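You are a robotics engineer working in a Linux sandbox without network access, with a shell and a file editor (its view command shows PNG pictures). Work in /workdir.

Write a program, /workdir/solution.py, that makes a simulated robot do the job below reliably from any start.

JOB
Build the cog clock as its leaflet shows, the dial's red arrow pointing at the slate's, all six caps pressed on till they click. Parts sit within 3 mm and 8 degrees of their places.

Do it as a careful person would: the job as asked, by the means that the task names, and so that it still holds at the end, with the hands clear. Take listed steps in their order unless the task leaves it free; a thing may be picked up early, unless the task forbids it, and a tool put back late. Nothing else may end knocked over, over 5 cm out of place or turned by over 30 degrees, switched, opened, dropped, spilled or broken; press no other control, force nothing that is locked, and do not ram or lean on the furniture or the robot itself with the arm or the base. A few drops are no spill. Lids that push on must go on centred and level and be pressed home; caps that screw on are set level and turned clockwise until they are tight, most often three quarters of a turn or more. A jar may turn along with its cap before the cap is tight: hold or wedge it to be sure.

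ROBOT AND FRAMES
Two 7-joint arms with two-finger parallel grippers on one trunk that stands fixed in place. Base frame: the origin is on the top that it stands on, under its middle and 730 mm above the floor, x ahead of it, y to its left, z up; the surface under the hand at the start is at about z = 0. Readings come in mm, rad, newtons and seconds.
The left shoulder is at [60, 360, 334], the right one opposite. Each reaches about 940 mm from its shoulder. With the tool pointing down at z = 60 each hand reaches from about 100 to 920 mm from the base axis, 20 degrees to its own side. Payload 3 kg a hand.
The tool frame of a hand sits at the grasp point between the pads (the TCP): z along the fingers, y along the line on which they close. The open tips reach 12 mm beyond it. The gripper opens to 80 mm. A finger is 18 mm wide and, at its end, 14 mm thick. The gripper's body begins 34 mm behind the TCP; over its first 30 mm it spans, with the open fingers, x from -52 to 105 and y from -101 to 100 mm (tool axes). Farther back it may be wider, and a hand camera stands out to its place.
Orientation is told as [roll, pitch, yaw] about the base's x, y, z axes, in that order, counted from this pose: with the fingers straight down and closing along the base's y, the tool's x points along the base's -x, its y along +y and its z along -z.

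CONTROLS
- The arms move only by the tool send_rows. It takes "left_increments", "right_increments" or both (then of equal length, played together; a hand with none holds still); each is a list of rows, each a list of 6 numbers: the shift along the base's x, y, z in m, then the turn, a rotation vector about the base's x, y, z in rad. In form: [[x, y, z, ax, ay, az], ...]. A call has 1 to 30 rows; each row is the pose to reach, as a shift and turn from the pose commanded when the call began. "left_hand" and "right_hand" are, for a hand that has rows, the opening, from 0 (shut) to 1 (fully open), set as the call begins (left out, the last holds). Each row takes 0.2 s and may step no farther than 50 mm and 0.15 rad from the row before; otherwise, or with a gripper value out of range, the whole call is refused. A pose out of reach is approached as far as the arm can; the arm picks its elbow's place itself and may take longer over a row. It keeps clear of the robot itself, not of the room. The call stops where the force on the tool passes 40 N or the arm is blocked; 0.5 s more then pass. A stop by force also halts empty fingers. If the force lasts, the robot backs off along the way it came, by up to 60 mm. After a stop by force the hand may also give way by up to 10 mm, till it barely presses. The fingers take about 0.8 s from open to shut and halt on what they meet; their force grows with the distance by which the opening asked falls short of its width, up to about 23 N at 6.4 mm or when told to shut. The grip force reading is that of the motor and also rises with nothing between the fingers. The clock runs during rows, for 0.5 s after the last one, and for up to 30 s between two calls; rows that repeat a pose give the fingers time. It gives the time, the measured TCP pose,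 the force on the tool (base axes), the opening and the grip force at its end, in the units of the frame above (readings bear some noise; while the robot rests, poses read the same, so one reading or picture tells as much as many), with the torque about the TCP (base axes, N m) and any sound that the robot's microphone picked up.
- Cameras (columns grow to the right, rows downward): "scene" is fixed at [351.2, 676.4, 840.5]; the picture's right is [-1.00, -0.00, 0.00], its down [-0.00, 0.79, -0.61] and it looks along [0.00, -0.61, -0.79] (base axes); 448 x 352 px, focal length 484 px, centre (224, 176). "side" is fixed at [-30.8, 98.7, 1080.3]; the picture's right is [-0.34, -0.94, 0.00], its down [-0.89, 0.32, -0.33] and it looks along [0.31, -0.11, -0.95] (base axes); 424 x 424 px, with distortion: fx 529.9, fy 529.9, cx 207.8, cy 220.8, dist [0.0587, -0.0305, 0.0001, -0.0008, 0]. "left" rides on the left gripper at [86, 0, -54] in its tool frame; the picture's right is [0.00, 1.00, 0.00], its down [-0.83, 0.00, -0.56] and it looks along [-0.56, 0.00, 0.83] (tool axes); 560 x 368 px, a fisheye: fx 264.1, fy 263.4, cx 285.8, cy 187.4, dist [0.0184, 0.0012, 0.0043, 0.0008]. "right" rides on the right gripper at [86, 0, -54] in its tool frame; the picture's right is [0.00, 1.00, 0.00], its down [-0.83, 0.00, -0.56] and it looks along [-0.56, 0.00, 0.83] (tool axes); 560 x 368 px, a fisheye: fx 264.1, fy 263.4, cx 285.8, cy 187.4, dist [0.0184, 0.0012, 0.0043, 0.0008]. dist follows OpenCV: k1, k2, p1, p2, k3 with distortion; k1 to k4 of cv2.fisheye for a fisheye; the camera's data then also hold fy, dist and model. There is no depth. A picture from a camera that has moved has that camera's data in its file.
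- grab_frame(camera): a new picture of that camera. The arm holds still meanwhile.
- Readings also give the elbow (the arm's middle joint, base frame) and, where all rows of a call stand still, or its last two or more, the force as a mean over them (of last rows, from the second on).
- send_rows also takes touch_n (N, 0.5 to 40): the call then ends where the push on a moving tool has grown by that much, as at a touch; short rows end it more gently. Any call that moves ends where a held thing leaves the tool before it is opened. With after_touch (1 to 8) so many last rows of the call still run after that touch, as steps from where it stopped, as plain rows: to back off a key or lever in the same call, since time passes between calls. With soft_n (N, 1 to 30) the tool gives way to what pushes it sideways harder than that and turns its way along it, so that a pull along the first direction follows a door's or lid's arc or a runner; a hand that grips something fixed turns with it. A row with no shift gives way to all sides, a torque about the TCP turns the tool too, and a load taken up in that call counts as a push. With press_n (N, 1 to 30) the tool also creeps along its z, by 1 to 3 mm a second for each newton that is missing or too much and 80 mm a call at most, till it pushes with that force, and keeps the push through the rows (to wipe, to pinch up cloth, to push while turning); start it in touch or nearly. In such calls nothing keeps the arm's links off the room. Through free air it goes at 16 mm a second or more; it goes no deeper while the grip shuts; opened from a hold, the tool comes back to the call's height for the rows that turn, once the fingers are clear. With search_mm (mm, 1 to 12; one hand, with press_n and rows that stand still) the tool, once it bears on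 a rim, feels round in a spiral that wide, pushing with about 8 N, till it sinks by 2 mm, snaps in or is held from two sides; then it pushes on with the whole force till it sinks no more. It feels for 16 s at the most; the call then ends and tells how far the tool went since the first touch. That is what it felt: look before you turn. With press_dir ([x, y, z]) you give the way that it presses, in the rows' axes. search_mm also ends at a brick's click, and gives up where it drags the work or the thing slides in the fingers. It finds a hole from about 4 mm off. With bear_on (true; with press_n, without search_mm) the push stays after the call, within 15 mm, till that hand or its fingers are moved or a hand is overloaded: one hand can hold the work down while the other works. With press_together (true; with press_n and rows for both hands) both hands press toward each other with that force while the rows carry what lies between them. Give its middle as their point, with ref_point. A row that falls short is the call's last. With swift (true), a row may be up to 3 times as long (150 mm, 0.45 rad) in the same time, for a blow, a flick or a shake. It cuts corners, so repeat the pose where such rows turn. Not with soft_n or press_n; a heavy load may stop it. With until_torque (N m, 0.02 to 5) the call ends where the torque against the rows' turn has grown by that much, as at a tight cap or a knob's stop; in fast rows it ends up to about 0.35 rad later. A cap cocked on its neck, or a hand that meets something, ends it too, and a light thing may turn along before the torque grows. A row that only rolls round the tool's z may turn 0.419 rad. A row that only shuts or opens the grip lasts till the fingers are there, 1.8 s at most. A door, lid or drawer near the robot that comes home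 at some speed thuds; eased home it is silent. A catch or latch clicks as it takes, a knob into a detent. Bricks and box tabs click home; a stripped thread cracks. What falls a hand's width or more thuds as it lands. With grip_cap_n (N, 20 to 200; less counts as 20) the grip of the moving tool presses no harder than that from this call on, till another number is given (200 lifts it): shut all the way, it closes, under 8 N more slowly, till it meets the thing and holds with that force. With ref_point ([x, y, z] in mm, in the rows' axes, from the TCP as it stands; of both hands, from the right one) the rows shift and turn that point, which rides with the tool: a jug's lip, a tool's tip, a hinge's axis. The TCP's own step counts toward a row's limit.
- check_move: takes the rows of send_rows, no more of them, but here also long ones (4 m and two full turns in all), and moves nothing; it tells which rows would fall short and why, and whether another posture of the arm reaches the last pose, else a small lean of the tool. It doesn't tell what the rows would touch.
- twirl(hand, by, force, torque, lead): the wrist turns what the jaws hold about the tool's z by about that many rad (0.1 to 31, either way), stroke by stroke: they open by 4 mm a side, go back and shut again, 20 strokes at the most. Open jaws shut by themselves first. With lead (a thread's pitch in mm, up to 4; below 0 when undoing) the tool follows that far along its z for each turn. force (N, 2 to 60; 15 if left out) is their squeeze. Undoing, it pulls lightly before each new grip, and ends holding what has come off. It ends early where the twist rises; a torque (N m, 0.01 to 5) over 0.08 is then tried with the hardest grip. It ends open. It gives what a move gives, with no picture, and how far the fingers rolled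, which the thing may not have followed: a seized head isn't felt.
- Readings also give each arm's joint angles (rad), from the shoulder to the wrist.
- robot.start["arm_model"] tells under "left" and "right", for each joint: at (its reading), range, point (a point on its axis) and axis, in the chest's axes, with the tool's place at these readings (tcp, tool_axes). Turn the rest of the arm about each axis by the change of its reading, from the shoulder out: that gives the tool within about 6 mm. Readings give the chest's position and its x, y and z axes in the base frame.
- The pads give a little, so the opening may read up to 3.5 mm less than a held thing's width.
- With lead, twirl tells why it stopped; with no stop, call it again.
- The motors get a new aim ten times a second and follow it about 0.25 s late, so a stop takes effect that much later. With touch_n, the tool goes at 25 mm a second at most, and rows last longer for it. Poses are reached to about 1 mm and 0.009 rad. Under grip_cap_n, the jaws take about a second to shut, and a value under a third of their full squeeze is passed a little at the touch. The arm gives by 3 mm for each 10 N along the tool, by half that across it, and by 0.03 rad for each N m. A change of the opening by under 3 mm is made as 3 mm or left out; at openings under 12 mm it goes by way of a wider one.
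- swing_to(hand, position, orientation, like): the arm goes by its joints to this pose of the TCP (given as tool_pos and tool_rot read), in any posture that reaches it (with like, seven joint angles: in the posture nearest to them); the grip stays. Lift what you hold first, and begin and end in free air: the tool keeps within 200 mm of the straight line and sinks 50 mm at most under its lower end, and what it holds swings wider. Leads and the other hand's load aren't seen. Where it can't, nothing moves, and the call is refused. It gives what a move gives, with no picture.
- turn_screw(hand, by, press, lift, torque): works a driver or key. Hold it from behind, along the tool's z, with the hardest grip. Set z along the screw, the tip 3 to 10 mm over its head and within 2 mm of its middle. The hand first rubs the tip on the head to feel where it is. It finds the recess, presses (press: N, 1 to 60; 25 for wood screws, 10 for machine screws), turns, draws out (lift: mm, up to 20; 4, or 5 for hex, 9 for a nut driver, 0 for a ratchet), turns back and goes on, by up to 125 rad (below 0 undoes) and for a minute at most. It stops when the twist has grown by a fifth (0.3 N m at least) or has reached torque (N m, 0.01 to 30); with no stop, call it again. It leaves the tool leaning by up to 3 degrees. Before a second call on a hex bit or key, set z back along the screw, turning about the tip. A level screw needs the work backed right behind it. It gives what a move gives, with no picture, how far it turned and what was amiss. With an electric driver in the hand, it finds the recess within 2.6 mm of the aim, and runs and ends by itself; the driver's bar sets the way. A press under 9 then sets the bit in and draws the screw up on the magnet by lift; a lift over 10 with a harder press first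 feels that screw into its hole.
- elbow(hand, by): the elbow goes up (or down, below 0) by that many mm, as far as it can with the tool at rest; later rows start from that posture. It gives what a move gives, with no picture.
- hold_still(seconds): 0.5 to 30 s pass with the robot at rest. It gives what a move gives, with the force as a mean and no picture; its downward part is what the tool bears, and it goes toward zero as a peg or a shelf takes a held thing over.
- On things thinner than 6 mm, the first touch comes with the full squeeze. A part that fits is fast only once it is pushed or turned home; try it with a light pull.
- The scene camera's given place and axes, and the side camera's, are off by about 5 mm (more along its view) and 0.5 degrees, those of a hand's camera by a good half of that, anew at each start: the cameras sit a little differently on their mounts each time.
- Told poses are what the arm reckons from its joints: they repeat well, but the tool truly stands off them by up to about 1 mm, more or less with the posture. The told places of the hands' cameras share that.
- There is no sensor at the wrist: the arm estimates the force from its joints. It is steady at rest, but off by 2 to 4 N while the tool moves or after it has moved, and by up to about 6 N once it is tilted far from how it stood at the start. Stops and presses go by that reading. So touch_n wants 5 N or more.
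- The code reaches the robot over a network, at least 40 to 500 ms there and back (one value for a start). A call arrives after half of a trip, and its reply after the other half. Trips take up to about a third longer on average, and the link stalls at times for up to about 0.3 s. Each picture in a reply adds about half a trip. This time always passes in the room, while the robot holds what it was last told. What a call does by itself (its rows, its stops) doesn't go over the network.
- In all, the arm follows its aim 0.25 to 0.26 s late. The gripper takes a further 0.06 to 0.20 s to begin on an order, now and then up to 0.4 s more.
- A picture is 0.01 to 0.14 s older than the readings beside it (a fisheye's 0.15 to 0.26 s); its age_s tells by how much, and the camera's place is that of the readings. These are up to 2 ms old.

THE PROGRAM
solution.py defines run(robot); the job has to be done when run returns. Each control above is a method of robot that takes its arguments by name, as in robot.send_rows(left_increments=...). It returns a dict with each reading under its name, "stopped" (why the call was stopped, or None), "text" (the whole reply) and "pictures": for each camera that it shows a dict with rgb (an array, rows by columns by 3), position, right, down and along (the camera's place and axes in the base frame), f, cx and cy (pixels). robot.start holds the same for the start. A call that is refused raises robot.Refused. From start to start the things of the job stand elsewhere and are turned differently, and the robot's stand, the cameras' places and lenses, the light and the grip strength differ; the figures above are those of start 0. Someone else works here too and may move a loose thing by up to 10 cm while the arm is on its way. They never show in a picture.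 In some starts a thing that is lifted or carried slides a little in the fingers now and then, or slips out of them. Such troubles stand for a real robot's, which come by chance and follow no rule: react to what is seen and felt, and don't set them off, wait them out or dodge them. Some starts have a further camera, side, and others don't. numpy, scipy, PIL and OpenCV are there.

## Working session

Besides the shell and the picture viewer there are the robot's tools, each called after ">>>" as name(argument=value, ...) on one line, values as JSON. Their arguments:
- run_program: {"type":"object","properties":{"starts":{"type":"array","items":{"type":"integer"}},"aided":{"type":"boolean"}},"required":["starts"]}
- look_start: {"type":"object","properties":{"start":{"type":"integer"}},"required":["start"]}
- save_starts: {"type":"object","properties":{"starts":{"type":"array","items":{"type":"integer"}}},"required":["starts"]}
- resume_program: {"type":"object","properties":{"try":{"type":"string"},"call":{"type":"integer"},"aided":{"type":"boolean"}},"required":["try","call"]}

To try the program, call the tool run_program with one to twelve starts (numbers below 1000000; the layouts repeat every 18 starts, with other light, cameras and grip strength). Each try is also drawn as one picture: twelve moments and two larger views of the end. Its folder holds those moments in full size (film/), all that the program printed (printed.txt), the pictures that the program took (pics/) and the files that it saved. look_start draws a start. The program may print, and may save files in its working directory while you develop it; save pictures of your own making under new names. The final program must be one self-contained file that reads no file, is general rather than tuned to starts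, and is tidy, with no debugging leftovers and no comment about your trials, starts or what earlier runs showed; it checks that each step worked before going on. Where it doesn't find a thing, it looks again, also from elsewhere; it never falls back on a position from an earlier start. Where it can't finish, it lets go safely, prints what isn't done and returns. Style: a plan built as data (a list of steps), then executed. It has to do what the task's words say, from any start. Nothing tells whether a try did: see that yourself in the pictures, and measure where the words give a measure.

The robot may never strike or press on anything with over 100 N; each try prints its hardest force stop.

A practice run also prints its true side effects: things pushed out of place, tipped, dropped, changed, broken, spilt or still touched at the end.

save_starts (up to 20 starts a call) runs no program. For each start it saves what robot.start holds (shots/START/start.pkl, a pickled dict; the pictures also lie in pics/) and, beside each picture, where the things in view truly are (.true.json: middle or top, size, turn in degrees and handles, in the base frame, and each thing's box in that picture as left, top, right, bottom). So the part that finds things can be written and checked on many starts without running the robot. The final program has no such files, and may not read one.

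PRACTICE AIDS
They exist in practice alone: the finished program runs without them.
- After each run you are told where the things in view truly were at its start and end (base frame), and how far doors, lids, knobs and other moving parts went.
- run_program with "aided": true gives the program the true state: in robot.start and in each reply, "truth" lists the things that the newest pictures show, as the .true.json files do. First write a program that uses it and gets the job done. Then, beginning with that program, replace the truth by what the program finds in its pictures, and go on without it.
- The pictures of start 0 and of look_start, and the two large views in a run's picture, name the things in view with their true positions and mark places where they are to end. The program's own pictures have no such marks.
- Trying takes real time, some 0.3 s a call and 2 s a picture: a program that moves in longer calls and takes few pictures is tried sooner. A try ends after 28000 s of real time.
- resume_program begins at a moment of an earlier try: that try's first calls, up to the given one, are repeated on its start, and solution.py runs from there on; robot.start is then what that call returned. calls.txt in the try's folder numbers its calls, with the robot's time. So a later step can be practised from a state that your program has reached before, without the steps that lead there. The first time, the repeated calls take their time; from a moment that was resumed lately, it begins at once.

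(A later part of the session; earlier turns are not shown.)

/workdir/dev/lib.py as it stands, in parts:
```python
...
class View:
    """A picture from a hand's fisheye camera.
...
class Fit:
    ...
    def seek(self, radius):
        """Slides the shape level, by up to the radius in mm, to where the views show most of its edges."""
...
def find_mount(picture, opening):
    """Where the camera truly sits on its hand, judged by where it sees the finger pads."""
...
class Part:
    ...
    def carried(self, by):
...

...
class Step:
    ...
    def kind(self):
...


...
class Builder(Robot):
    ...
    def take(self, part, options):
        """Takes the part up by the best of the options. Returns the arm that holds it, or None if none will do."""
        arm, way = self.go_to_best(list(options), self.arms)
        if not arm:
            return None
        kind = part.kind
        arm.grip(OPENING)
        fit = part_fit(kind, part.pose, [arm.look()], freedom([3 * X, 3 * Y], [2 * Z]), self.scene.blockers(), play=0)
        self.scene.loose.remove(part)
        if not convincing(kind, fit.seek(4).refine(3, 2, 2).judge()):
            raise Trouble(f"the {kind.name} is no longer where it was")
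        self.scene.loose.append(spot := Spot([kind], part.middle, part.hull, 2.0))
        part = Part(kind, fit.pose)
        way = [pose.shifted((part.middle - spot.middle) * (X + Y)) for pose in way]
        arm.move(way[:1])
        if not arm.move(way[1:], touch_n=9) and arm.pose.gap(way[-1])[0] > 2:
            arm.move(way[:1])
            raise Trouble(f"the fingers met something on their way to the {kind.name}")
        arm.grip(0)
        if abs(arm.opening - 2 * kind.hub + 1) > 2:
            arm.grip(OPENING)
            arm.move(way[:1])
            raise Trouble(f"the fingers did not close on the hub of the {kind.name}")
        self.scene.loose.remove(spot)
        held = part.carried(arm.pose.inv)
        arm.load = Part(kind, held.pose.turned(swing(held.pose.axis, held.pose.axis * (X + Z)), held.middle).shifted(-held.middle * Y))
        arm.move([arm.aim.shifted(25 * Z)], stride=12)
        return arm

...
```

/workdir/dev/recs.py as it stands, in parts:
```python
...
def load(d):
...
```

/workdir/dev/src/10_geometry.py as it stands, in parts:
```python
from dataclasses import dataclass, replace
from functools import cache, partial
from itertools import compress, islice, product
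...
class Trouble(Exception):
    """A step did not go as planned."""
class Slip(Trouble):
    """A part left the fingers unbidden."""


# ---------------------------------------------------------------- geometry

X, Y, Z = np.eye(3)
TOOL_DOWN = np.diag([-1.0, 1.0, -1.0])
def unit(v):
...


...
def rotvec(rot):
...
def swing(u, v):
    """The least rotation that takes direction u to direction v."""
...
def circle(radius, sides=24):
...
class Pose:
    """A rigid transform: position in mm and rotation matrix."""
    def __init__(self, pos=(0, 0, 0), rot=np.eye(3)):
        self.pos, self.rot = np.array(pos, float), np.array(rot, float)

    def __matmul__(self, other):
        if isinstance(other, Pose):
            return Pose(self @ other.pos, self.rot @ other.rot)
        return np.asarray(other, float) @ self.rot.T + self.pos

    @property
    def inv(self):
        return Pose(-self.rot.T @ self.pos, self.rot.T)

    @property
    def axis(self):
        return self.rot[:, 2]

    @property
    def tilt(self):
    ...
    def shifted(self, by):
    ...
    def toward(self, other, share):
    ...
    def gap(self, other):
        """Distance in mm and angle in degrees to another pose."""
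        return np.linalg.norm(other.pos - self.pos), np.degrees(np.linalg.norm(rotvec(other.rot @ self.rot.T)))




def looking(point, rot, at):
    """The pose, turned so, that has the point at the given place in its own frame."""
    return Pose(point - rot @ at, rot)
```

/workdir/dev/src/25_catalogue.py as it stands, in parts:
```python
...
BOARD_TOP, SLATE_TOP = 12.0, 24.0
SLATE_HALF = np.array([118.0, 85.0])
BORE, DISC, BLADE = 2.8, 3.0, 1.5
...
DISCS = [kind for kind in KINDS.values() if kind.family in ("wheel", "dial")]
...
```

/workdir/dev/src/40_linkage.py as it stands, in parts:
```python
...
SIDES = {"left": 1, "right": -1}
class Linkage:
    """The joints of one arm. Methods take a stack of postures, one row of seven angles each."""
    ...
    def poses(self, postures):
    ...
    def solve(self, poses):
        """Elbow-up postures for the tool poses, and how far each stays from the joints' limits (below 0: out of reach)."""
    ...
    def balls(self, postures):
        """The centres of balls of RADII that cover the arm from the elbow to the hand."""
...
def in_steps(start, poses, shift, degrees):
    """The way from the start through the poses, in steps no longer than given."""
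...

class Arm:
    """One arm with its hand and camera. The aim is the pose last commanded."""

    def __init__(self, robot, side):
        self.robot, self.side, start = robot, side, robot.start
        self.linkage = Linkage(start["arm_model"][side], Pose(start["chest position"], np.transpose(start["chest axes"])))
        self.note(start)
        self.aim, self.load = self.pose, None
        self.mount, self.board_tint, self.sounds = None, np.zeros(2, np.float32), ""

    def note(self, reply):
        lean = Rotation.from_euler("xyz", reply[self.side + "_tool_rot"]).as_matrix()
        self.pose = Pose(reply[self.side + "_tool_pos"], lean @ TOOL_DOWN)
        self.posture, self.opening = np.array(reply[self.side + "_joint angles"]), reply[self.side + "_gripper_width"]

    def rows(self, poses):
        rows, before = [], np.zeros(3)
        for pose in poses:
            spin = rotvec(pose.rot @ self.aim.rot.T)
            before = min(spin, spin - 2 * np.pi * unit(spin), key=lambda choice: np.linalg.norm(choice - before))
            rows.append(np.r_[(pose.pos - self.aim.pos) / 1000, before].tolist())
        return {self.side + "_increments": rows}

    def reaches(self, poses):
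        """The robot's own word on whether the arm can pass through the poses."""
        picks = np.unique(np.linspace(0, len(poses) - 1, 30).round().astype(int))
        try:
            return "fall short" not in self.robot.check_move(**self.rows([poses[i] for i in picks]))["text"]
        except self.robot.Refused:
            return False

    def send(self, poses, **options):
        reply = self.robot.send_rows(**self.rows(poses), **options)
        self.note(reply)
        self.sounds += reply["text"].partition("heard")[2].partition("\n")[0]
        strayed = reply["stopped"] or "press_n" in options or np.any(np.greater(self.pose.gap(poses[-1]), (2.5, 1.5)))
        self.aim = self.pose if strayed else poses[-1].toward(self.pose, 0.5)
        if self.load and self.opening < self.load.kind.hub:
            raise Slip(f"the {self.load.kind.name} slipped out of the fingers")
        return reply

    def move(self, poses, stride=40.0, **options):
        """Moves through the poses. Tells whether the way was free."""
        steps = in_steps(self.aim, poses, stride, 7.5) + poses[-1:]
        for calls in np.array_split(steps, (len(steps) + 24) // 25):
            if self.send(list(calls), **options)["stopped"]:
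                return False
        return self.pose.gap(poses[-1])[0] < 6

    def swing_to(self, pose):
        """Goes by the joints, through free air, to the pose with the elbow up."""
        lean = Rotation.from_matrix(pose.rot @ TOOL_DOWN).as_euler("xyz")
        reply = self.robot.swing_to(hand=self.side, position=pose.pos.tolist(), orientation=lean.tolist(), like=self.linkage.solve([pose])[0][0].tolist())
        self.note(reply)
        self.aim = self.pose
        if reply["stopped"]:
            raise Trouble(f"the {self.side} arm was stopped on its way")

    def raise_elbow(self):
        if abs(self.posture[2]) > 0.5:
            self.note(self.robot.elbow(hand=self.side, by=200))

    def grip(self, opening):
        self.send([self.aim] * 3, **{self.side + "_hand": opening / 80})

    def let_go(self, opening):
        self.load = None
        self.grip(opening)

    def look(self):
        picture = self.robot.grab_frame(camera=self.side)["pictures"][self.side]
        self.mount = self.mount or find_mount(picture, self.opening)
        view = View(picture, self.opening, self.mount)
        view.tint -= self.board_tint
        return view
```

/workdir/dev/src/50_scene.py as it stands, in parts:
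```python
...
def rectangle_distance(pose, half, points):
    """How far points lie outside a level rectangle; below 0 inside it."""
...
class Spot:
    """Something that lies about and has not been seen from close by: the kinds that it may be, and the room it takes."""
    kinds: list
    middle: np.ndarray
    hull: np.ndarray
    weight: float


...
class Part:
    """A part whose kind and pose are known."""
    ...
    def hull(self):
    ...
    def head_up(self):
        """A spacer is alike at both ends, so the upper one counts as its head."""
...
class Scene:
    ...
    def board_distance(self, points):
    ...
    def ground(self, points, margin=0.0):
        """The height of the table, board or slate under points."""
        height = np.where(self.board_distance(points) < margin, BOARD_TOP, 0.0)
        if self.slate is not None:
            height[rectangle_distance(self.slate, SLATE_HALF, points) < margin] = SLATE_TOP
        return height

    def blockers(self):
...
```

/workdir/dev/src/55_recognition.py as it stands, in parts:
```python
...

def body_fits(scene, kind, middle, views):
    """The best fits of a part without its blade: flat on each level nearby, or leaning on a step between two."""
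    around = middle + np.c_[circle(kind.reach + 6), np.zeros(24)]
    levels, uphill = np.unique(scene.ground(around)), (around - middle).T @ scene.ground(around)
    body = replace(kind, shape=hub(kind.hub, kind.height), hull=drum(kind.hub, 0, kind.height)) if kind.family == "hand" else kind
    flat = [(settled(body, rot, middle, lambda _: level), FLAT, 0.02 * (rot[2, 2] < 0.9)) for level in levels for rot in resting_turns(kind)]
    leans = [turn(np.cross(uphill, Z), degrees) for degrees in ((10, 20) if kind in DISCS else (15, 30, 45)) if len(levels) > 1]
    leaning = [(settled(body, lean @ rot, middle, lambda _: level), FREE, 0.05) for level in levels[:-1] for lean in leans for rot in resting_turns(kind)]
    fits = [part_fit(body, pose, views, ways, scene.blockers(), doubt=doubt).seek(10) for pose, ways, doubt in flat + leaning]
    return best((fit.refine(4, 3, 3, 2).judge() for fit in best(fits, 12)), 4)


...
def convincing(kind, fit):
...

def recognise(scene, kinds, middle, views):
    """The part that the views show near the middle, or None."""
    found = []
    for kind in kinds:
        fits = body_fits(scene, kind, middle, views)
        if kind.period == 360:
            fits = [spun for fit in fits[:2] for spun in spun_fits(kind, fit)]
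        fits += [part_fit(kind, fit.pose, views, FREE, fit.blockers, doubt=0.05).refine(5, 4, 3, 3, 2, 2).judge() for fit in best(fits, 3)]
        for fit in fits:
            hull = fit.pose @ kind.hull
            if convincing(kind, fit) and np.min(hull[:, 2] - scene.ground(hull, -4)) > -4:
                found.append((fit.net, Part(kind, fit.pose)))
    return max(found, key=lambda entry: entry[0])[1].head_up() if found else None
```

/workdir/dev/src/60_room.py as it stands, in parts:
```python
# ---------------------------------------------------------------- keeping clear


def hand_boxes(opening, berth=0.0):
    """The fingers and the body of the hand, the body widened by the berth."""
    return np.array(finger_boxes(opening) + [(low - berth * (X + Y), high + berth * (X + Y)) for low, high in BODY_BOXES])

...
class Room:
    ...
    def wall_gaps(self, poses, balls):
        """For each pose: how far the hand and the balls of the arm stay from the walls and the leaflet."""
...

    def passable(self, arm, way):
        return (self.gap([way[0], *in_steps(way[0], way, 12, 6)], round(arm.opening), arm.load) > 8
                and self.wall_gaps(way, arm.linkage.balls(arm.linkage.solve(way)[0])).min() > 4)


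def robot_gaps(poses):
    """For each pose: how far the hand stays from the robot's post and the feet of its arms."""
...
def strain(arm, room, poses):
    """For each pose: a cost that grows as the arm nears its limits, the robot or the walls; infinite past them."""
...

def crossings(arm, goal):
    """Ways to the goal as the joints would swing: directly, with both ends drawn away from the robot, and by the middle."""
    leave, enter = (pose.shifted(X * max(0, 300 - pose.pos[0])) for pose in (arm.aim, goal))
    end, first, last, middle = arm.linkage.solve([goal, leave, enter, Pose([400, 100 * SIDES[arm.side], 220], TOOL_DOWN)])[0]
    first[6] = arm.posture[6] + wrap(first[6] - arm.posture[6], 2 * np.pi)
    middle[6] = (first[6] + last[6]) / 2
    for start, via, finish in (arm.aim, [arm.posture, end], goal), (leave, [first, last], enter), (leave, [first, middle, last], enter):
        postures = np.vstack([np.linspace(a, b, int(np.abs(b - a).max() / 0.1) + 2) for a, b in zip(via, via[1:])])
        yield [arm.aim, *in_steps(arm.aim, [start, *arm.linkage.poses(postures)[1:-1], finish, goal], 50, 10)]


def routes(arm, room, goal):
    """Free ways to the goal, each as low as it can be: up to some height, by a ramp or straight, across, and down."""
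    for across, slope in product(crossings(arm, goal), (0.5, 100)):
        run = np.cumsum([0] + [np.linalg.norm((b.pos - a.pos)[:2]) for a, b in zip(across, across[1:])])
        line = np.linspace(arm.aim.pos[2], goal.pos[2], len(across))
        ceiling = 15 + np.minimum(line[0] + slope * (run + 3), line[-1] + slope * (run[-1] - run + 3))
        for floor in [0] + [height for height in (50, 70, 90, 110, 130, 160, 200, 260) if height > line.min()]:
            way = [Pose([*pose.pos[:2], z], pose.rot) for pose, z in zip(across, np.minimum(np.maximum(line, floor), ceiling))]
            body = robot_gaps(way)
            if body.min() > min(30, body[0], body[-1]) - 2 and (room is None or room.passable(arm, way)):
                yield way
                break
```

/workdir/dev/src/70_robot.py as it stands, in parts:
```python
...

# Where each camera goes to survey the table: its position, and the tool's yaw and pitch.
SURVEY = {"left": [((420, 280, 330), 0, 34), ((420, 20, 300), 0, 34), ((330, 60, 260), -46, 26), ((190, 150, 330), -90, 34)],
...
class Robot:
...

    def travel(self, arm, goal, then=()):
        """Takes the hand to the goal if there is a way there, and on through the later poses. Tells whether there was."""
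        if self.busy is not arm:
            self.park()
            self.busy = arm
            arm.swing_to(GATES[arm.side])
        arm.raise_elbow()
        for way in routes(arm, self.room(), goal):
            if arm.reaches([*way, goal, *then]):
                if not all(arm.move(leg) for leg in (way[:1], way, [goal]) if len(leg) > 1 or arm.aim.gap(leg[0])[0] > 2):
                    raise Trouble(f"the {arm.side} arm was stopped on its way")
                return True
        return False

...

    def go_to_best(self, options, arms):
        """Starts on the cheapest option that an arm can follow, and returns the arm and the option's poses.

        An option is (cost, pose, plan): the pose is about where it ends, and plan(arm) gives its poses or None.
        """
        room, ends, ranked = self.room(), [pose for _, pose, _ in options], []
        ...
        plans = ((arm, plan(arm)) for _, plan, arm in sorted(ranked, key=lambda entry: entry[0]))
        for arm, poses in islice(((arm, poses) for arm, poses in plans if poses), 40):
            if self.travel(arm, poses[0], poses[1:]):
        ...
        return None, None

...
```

```bash
cd /workdir && for d in runs/015_* runs/016_* runs/017_* runs/018_*; do [ -f $d/log.txt ] && grep -B3 "left the tool" $d/log.txt | grep -v "check\|elbow" | cut -c1-170 | sed "s|^|${d#runs/} |"; done | head -50
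```

```text
018_start1  examine 171 p31 [216.6, 116.7, 17.0] -> ('short spacer', [216.8, 118.1, 17.0], 'e[-1.1, 0.1, 0.0] tilt 0/0 ey 0.0')
018_start1  take 180 short spacer 96 ('right', 14.8, 'hub at', [0.1, -0.0, 9.8], 'tooltilt', 0, 'yaw', -103) 0s
018_start1   # 182 send_rows {} [217.0, 117.3, 68.0] F [-1.1, -1.3, -2.2] w 0.0 the held thing left the tool []
018_start1 --
018_start1   load 498 p76 firm sh0.30 net-17 d[0.0, -0.0, -0.1] r[0.0, -0.0, -1.5] e[-0.3, -1.0, -0.3] tilt 0/3 ey 1.0 | slid sh0.33 net-33 d[1.6, -0.1, -1.4] r[0.7, 0.5, -1.2] 
018_start1   slate sh0.82 d[0.2, 0.2, 0.8] yaw -90.5 tilt 0.2
018_start1   TROUBLE the copper wheel has slid too far in the fingers
018_start1   # 501 send_rows {} [419.2, 217.8, 61.2] F [0.6, 0.0, 0.4] w 0.0 the held thing left the tool []
018_start11  examine 523 p91 [86.8, -124.6, 5.0] -> ('cap', [87.1, -124.8, 6.0], 'tilt 0')
018_start11  examine 533 p93 [190.9, -60.9, 12.6] -> ('minute hand', [189.8, -60.4, 16.5], 'e[0.2, -0.9, -0.5] tilt 0/0 ey -0.0')
018_start11  examine 545 p95 [459.2, -225.7, 17.0] -> ('teal wheel', [460.8, -226.7, 18.0], 'e[-1.2, 0.3, 0.0] tilt 0/0 ey 0.8')
018_start11   # 553 send_rows {} [461.4, -225.9, 53.4] F [0.3, 0.1, 1.9] w 0.0 the held thing left the tool []
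018_start8  stock 36 20 slate [370.6, 19.9, 24.0] -87.8
018_start8  examine 43 p11 [385.9, -294.8, 17.0] -> ('big steel wheel', [385.8, -293.5, 18.0], 'e[0.8, 0.5, 0.0] tilt 0/0 ey 0.5')
018_start8  take 51 big steel wheel 72 ('right', 14.9, 'hub at', [0.3, -0.0, 10.9], 'tooltilt', 0, 'yaw', -66) 1s
018_start8   # 54 send_rows {} [391.7, -253.8, 88.1] F [0.7, -1.3, 0.4] w 0.0 the held thing left the tool []
```

```bash
cd /workdir && cp -r dev/src dev/src_018 && python - <<'E'
p='dev/src/40_linkage.py'
s=open(p).read()
i=s.index('class Arm:')
s=s[:i]+'''class Arm:
    """One arm with its hand and camera. The aim is the pose last commanded, and the load is in the tool's frame."""

    def __init__(self, robot, side):
        self.robot, self.side, start = robot, side, robot.start
        self.linkage = Linkage(start["arm_model"][side], Pose(start["chest position"], np.transpose(start["chest axes"])))
        self.load, self.mount, self.board_tint, self.sounds = None, None, np.zeros(2, np.float32), ""
        self.note(start)

    def note(self, reply):
        lean = Rotation.from_euler("xyz", reply[self.side + "_tool_rot"]).as_matrix()
        self.aim = self.pose = Pose(reply[self.side + "_tool_pos"], lean @ TOOL_DOWN)
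        self.posture, self.opening = np.array(reply[self.side + "_joint angles"]), reply[self.side + "_gripper_width"]
        self.sounds += reply.get("text", "").partition("heard")[2].partition("\\n")[0]
        if self.load and self.opening < self.load.kind.hub:
            part, self.load = self.load.carried(self.pose), None
            raise Slip(part)

    def rows(self, poses):
        rows, before = [], np.zeros(3)
        for pose in poses:
            spin = rotvec(pose.rot @ self.aim.rot.T)
            before = min(spin, spin - 2 * np.pi * unit(spin), key=lambda choice: np.linalg.norm(choice - before))
            rows.append(np.r_[(pose.pos - self.aim.pos) / 1000, before].tolist())
        return {self.side + "_increments": rows}

    def reaches(self, poses):
        """The robot's own word on whether the arm can pass through the poses."""
        picks = np.unique(np.linspace(0, len(poses) - 1, 30).round().astype(int))
        try:
            return "fall short" not in self.robot.check_move(**self.rows([poses[i] for i in picks]))["text"]
        except self.robot.Refused:
            return False

    def send(self, poses, **options):
        """Sends one call of rows. Tells whether the hand got to the last pose."""
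        try:
            reply = self.robot.send_rows(**self.rows(poses), **options)
        except self.robot.Refused as refusal:
            raise Trouble(f"a move of the {self.side} arm was refused: {refusal}") from None
        self.note(reply)
        if not reply["stopped"] and self.pose.near(poses[-1], 2.5, 1.5):
            self.aim = poses[-1].toward(self.pose, 0.5)
        return not reply["stopped"] and self.pose.near(poses[-1], 6, 3)

    def move(self, poses, stride=40.0, **options):
        """Moves through the poses. Tells whether the way was free."""
        for _ in range(20):
            steps = in_steps(self.aim, poses, stride, 7.5) + poses[-1:]
            if not self.send(steps[:30], **options):
                return False
            if not (poses := steps[30:]):
                return True
        return False

    def follow(self, *ways):
        for way in ways:
            if not self.move(way):
                raise Trouble(f"the {self.side} arm was stopped on its way")

    def settle(self, pose):
        """Goes to the pose, and makes up for what the joints fall short by."""
        self.move([pose], stride=10)
        for _ in range(2):
            if np.linalg.norm((self.pose.pos - pose.pos)[:2]) > 0.25:
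                self.aim = self.pose
                self.send([pose] * 2)

    def sink(self, height, force, stride):
        """Lowers the hand to the height, or till it meets the force. Returns how far above that height it ends."""
        self.move([Pose([*self.aim.pos[:2], height], self.aim.rot)], stride, touch_n=force)
        return self.pose.pos[2] - height

    def lift(self, height):
        self.move([Pose([*self.aim.pos[:2], height], self.aim.rot)], stride=12)

    def swing_to(self, pose):
        """Goes by the joints, through free air, to the pose with the elbow up. Tells whether the robot would."""
        lean = Rotation.from_matrix(pose.rot @ TOOL_DOWN).as_euler("xyz")
        like = self.linkage.solve([pose])[0][0]
        try:
            reply = self.robot.swing_to(hand=self.side, position=pose.pos.tolist(), orientation=lean.tolist(), like=like.tolist())
        except self.robot.Refused:
            return False
        self.note(reply)
        if reply["stopped"]:
            raise Trouble(f"the {self.side} arm was stopped on its way")
        return True

    def grip(self, opening):
        self.send([self.aim] * 3, **{self.side + "_hand": opening / 80})

    def let_go(self, opening):
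        self.load = None
        self.grip(opening)

    def look(self):
        picture = self.robot.grab_frame(camera=self.side)["pictures"][self.side]
        self.mount = self.mount or find_mount(picture, self.opening)
        view = View(picture, self.opening, self.mount)
        view.tint -= self.board_tint
        return view


'''
open(p,'w').write(s)
p='dev/src/10_geometry.py'
s=open(p).read()
s=s.replace('''    """A part left the fingers unbidden."""
''','''    """A part left the fingers unbidden."""

    def __init__(self, part):
        super().__init__(f"the {part.kind.name} slipped out of the fingers")
        self.part = part
''')
s=s.replace('''other.rot @ self.rot.T)))




def looking''','''other.rot @ self.rot.T)))

    def near(self, other, distance, degrees):
        return bool(np.all(np.less(self.gap(other), (distance, degrees))))


def looking''')
s=s.rstrip()+'\n\n\n'
open(p,'w').write(s)
E
grep -h "confirm" runs/018_*/log.txt | awk '{print $4,$5,$6,$7,$9}' | paste -sd' ' | fold -w 200 | head -20; grep -h "^STEP\|confirm" runs/018_start11/log.txt | cut -c1-100
```

```text
sh0.59 d[-0.3, 0.0, -0.7] -0.3 sh0.59 d[-0.4, -0.1, -0.6] -0.1 sh0.74 d[-0.0, 0.1, 0.2] 0.0 sh0.73 d[-0.0, -0.0, -0.3] 0.0 sh0.21 d[0.0, 0.1, 0.3] 0.0 sh0.46 d[-0.1, -0.1, -0.3] 0.0 sh0.72 d[0.1, 0.0,
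 -0.9] 0.7 sh0.52 d[-0.2, 0.3, -0.8] 0.1 sh0.66 d[-0.1, -0.0, -0.7] 0.2 sh0.71 d[0.0, 0.1, 0.2] 0.0 sh0.70 d[-0.1, -0.0, -0.3] 0.0 sh0.31 d[-0.1, -0.2, 0.9] 0.0 sh0.40 d[-0.1, -0.0, 0.2] 0.0 sh0.66 d[
-0.2, 0.2, -0.1] -0.1 sh0.33 d[0.2, -0.0, -0.4] 0.2 sh0.59 d[0.0, -0.2, -0.7] -1.0 sh0.78 d[0.1, 0.1, -0.0] 0.0 sh0.62 d[-0.1, -0.0, 0.5] 0.0 sh0.57 d[-0.1, 0.0, 0.2] 0.0 sh0.83 d[0.1, 0.0, -0.3] 0.0 
sh0.44 d[0.0, 0.1, -0.4] 0.0 sh0.66 d[-0.2, 0.1, -0.3] -0.2 sh0.26 d[-0.2, -0.0, -1.0] -1.5 sh0.41 d[-0.1, -0.0, -1.0] -0.1 sh0.52 d[0.0, 0.1, 0.0] 0.0 sh0.56 d[0.2, 0.1, -0.2] -0.7 sh0.65 d[0.2, -0.1
, -0.9] 0.3 sh0.74 d[0.1, 0.2, -0.5] 0.0 sh0.66 d[0.0, 0.1, -0.6] 0.0 sh0.43 d[0.0, 0.0, 0.2] 0.0 sh0.46 d[0.0, 0.0, -0.8] 0.0 sh0.69 d[0.3, -0.0, -0.3] -0.5 sh0.32 d[0.2, -0.1, -1.0] -0.6 sh0.57 d[0.
1, 0.1, -0.5] -1.1 sh0.67 d[-0.1, 0.1, 0.4] 0.0 sh0.18 d[-0.4, -0.2, -0.3] 0.0 sh0.49 d[0.0, -0.0, 0.3] 0.0 sh0.74 d[0.0, 0.1, -0.3] 0.0 sh0.50 d[0.1, -0.1, 0.6] 0.0 sh0.72 d[0.1, -0.1, -0.5] 0.7 sh0.
21 d[0.0, -0.1, -0.8] -0.0 sh0.29 d[0.1, -0.0, -0.7] -0.2 sh0.76 d[0.3, 0.1, 0.5] 0.0 sh0.59 d[0.1, 0.3, -0.4] -0.8 sh0.62 d[0.4, -0.1, -0.6] 0.2 sh0.71 d[0.2, 0.2, 0.1] 0.0 sh0.69 d[-0.0, 0.2, 0.3] 0
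.0 sh0.42 d[0.0, 0.0, 0.4] 0.0
STEP 4 big steel wheel lower right cpu 1
  confirm 62 p14 sh0.52 d[-0.2, 0.3, -0.8] dyaw 0.1 e[-1.5, 0.1, 0.5] tilt 0/0 ey 0.3
STEP 62 big brass wheel upper left cpu 9
  confirm 92 p19 sh0.66 d[-0.1, -0.0, -0.7] dyaw 0.2 e[-0.4, 0.2, -0.3] tilt 0/0 ey 0.3
STEP 92 tall spacer centre cpu 12
  confirm 126 p24 sh0.71 d[0.0, 0.1, 0.2] dyaw 0.0 e[-0.9, 0.9, 1.2] tilt 0/0 ey 0.0
STEP 126 middle spacer upper right cpu 16
  confirm 161 p29 sh0.70 d[-0.1, -0.0, -0.3] dyaw 0.0 e[-0.7, 0.1, 0.4] tilt 0/0 ey 0.0
STEP 161 short spacer left cpu 19
  confirm 284 p46 sh0.31 d[-0.1, -0.2, 0.9] dyaw 0.0 e[-1.4, 0.7, 1.1] tilt 0/0 ey 0.0
STEP 284 short spacer right cpu 38
  confirm 358 p61 sh0.40 d[-0.1, -0.0, 0.2] dyaw 0.0 e[-0.8, 0.5, 0.9] tilt 0/0 ey 0.0
STEP 358 teal wheel right cpu 47
  confirm 759 p133 sh0.66 d[-0.2, 0.2, -0.1] dyaw -0.1 e[-1.1, -0.7, 1.1] tilt 0/0 ey 0.4
STEP 759 copper wheel left cpu 107
  confirm 783 p136 sh0.33 d[0.2, -0.0, -0.4] dyaw 0.2 e[-1.1, -0.1, 0.1] tilt 0/0 ey -0.1
STEP 783 small brass wheel upper right cpu 108
  confirm 800 p139 sh0.59 d[0.0, -0.2, -0.7] dyaw -1.0 e[-0.3, -0.5, 0.2] tilt 0/0 ey -0.4
STEP 800 cap lower right cpu 109
  confirm 821 p142 sh0.78 d[0.1, 0.1, -0.0] dyaw 0.0 e[-0.2, -0.2, 0.6] tilt 0/0 ey 0.0
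STEP 821 cap upper left cpu 110
  confirm 840 p145 sh0.62 d[-0.1, -0.0, 0.5] dyaw 0.0 tilt 0
STEP 840 cap left cpu 112
  confirm 864 p148 sh0.57 d[-0.1, 0.0, 0.2] dyaw 0.0 e[-0.3, 0.7, 0.9] tilt 0/0 ey 0.0
STEP 864 cap right cpu 113
  confirm 886 p151 sh0.83 d[0.1, 0.0, -0.3] dyaw 0.0 tilt 0
STEP 886 cap upper right cpu 114
  confirm 926 p156 sh0.44 d[0.0, 0.1, -0.4] dyaw 0.0 tilt 0
STEP 926 dial centre cpu 116
  confirm 958 p161 sh0.66 d[-0.2, 0.1, -0.3] dyaw -0.2 e[-1.2, -0.2, 0.7] tilt 0/0 ey 1.4
STEP 958 hour hand centre cpu 120
  confirm 988 p166 sh0.26 d[-0.2, -0.0, -1.0] dyaw -1.5 e[0.1, 0.6, -0.7] tilt 0/0 ey -1.5
STEP 988 minute hand centre cpu 126
  confirm 1006 p169 sh0.41 d[-0.1, -0.0, -1.0] dyaw -0.1 e[-0.0, -0.5, -1.0] tilt 0/0 ey 0.5
STEP 1006 cap centre cpu 127
  confirm 1067 p177 sh0.52 d[0.0, 0.1, 0.0] dyaw 0.0 e[-0.6, -0.1, -0.3] tilt 0/0 ey 0.0
```

```bash
cd /workdir && python - <<'E'
def sub(p,a,b):
    s=open(p).read(); assert s.count(a)==1,(p,a,s.count(a)); open(p,'w').write(s.replace(a,b))
p='dev/src/40_linkage.py'
sub(p,'''        for way in ways:
            if not self.move(way):
''','''        for way in ways:
            if not all(self.aim.near(pose, 1, 0.5) for pose in way) and not self.move(way):
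''')
p='dev/src/50_scene.py'
sub(p,'''    """Something that lies about and has not been seen from close by: the kinds that it may be, and the room it takes."""
    kinds: list
    middle: np.ndarray
    hull: np.ndarray
    weight: float
''','''    """Something that has not been seen from close by: the kinds that it may be, the room it takes, and how far off it may lie."""
    kinds: list
    middle: np.ndarray
    hull: np.ndarray
    weight: float
    spread: int = 10
''')
sub(p,'''        """The height of the table, board or slate under points."""
        height = np.where(self.board_distance(points) < margin, BOARD_TOP, 0.0)
        if self.slate is not None:
            height[rectangle_distance(self.slate, SLATE_HALF, points) < margin] = SLATE_TOP
        return height
''','''        """The height of the table, the board, the slate or a seated wheel under points."""
        height = np.where(self.board_distance(points) < margin, BOARD_TOP, 0.0)
        if self.slate is not None:
            height[rectangle_distance(self.slate, SLATE_HALF, points) < margin] = SLATE_TOP
        for kind, foot in [(part.kind, self.slate @ part.pose.pos) for part in self.seated if part.kind in DISCS]:
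            over = np.linalg.norm((points - foot)[..., :2], axis=-1) < kind.reach + margin
            height[over] = np.maximum(height[over], foot[2] + DISC)
        return height

    def expect(self, part, spread=10):
        """Notes that a part should have come to rest under the place where it was last."""
        drop = Z * (self.ground(part.middle[None])[0] - part.hull[:, 2].min())
        self.loose.append(Spot([part.kind], part.middle + drop, part.hull + drop, 2.0, spread))
''')
s=open(p).read().rstrip()+'\n\n\n'; open(p,'w').write(s)
sub('dev/src/25_catalogue.py','''    @property
    def reach(self):''','''    @cached_property
    def reach(self):''')
sub('dev/src/10_geometry.py','from functools import cache, partial','from functools import cache, cached_property, partial')
p='dev/src/55_recognition.py'
sub(p,'''def body_fits(scene, kind, middle, views):
    """The best fits of a part without its blade: flat on each level nearby, or leaning on a step between two."""
    around = middle + np.c_[circle(kind.reach + 6), np.zeros(24)]
''','''def body_fits(scene, kind, spot, views):
    """The best fits of a part without its blade: flat on each level nearby, or leaning on a step between two."""
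    middle = spot.middle
    around = middle + np.c_[np.vstack([circle(kind.reach + 6), circle(spot.spread)]), np.zeros(48)]
''')
sub(p,'.seek(10) for pose','.seek(spot.spread) for pose')
sub(p,'''def recognise(scene, kinds, middle, views):
    """The part that the views show near the middle, or None."""''','''def recognise(scene, kinds, spot, views):
    """The loose part that the views show at the spot, or None."""''')
sub(p,'body_fits(scene, kind, middle, views)\n','body_fits(scene, kind, spot, views)\n')
sub(p,'''            hull = fit.pose @ kind.hull
            if convincing(kind, fit) and np.min(hull[:, 2] - scene.ground(hull, -4)) > -4:
                found.append((fit.net, Part(kind, fit.pose)))
    return max(found, key=lambda entry: entry[0])[1].head_up() if found else None
''','''            part = Part(kind, fit.pose)
            apart = all(np.linalg.norm(part.middle - other.middle) > 8 for other in scene.built)
            if convincing(kind, fit) and apart and np.min(part.hull[:, 2] - scene.ground(part.hull, -4)) > -4:
                found.append((fit.net, part))
    return max(found, key=lambda entry: entry[0])[1].head_up() if found else None


''')
p='dev/src/60_room.py'
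sub(p,'''        return (self.gap([way[0], *in_steps(way[0], way, 12, 6)], round(arm.opening), arm.load) > 8
                and self.wall_gaps(way, arm.linkage.balls(arm.linkage.solve(way)[0])).min() > 4)
''','''        postures, slack = arm.linkage.solve(way)
        return (slack.min() > 0 and self.wall_gaps(way, arm.linkage.balls(postures)).min() > 4
                and self.gap([way[0], *in_steps(way[0], way, 12, 6)], round(arm.opening), arm.load) > 8)
''')
sub(p,'''def crossings(arm, goal):''','''def joint_way(arm, postures):
    """The tool's poses while the joints go evenly from one posture to the next."""
    return arm.linkage.poses(np.vstack([np.linspace(a, b, int(np.abs(b - a).max() / 0.1) + 2) for a, b in zip(postures, postures[1:])]))


def crossings(arm, goal):''')
sub(p,'''        postures = np.vstack([np.linspace(a, b, int(np.abs(b - a).max() / 0.1) + 2) for a, b in zip(via, via[1:])])
        yield [arm.aim, *in_steps(arm.aim, [start, *arm.linkage.poses(postures)[1:-1], finish, goal], 50, 10)]
''','''        yield [arm.aim, *in_steps(arm.aim, [start, *joint_way(arm, via)[1:-1], finish, goal], 50, 10)]
''')
sub(p,'def routes(arm, room, goal):','def low_ways(arm, room, goal):')
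s=open(p).read().rstrip()+'''


def ways_up(arm, room, pose):
    """Free ways from the pose up into open air, where the arm can swing."""
    climb = max(ALOFT - pose.pos[2], 0)
    tops = [pose.shifted(share * (GATES[arm.side].pos - pose.pos) * (X + Y) + climb * Z) for share in (0, 0.2, 0.4, 0.6, 0.8)]
    costs = strain(arm, room, tops) + 2 * np.arange(len(tops))
    for i, rise in product(np.argsort(costs), (15, 45, ALOFT)):
        start, corner = (pose.shifted(min(height, climb) * Z) for height in (15, rise))
        way = [start, *in_steps(start, [corner, tops[i]], 40, 10)]
        if np.isfinite(costs[i]) and (i or rise == 15) and room.passable(arm, way):
            yield way


'''
s=s.replace('''# ---------------------------------------------------------------- keeping clear
''','''# ---------------------------------------------------------------- keeping clear

ALOFT = 160.0
GATES = {side: Pose([410, 200 * sign, 230], TOOL_DOWN) for side, sign in SIDES.items()}
PARKED = {side: Pose([340, 390 * sign, 430], TOOL_DOWN) for side, sign in SIDES.items()}
''')
open(p,'w').write(s)
p='dev/src/65_grasps.py'
s=open(p).read().strip()+'\n\n\n'; open(p,'w').write(s)
p='dev/src/70_robot.py'
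s=open(p).read()
i=s.index('    def travel('); j=s.index('    def go_to_best(')
s=s[:i]+'''    def glide(self, arm, goal, then):
        """Goes to the goal by a low way."""
        for way in low_ways(arm, self.room(), goal):
            if arm.reaches([*way, goal, *then]):
                arm.follow(way[:1], way, [goal])
                return True
        return False

    def fly(self, arm, goal, then):
        """Goes up, swings across by the joints, which also sets the elbow right, and goes down to the goal."""
        room = self.room()
        down = room and next(ways_up(arm, room, goal), None)
        up = down and next(filter(arm.reaches, islice(ways_up(arm, room, arm.aim), 6)), None)
        if not up:
            return False
        arm.follow(up)
        across = joint_way(arm, [arm.posture, arm.linkage.solve(down[-1:])[0][0]])
        direct = robot_gaps(across).min() > 14 and room.open_air(arm, across)
        if (direct or arm.swing_to(GATES[arm.side])) and arm.swing_to(down[-1]) and arm.reaches([*down[::-1], goal, *then]):
            arm.follow(down[::-1], [goal])
            return True
        return False

    def travel(self, arm, goal, then=()):
        """Takes the hand to the goal, if there is a way there and on through the later poses. Tells whether there was."""
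        if self.busy is not arm:
            self.park()
            self.busy = arm
            arm.swing_to(GATES[arm.side])
        low = arm.load or arm.aim.near(goal, 90, 30)
        return any(go(arm, goal, then) for go in ((self.glide, self.fly) if low else (self.fly, self.glide)))

    def park(self):
        """Takes the busy arm out of the other's way."""
        if arm := self.busy:
            if not (self.travel(arm, GATES[arm.side]) and arm.swing_to(PARKED[arm.side])):
                raise Trouble(f"the {arm.side} arm finds no way back")
            self.busy = None

    def draw_back(self):
        """Brings the open hands up and away from wherever they stood."""
        for arm in self.arms:
            arm.move([Pose([min(arm.pose.pos[0], 450), arm.pose.pos[1], max(arm.pose.pos[2], 330)], arm.pose.rot)], **{arm.side + "_hand": 1})
            arm.swing_to(PARKED[arm.side])

'''+s[j:]
i=s.index('GATES = '); j=s.index('# Where each camera')
s=s[:i]+s[j:]
s=s.replace('if poses), 40):','if poses), 15):')
open(p,'w').write(s.rstrip()+'\n\n\n')
sub('dev/src/60_room.py','''    def passable(self, arm, way):
        postures, slack = arm.linkage.solve(way)
        return (slack.min() > 0 and self.wall_gaps(way, arm.linkage.balls(postures)).min() > 4
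                and self.gap([way[0], *in_steps(way[0], way, 12, 6)], round(arm.opening), arm.load) > 8)
''','''    def passable(self, arm, way, least_slack=0.0):
        postures, slack = arm.linkage.solve(way)
        return (slack.min() >= least_slack and self.wall_gaps(way, arm.linkage.balls(postures)).min() > 4
                and self.gap([way[0], *in_steps(way[0], way, 12, 6)], round(arm.opening), arm.load) > 8)
''')
sub('dev/src/70_robot.py','room.open_air(arm, across)','room.passable(arm, across, least_slack=-1)')
E
```

```text
(no output)
```

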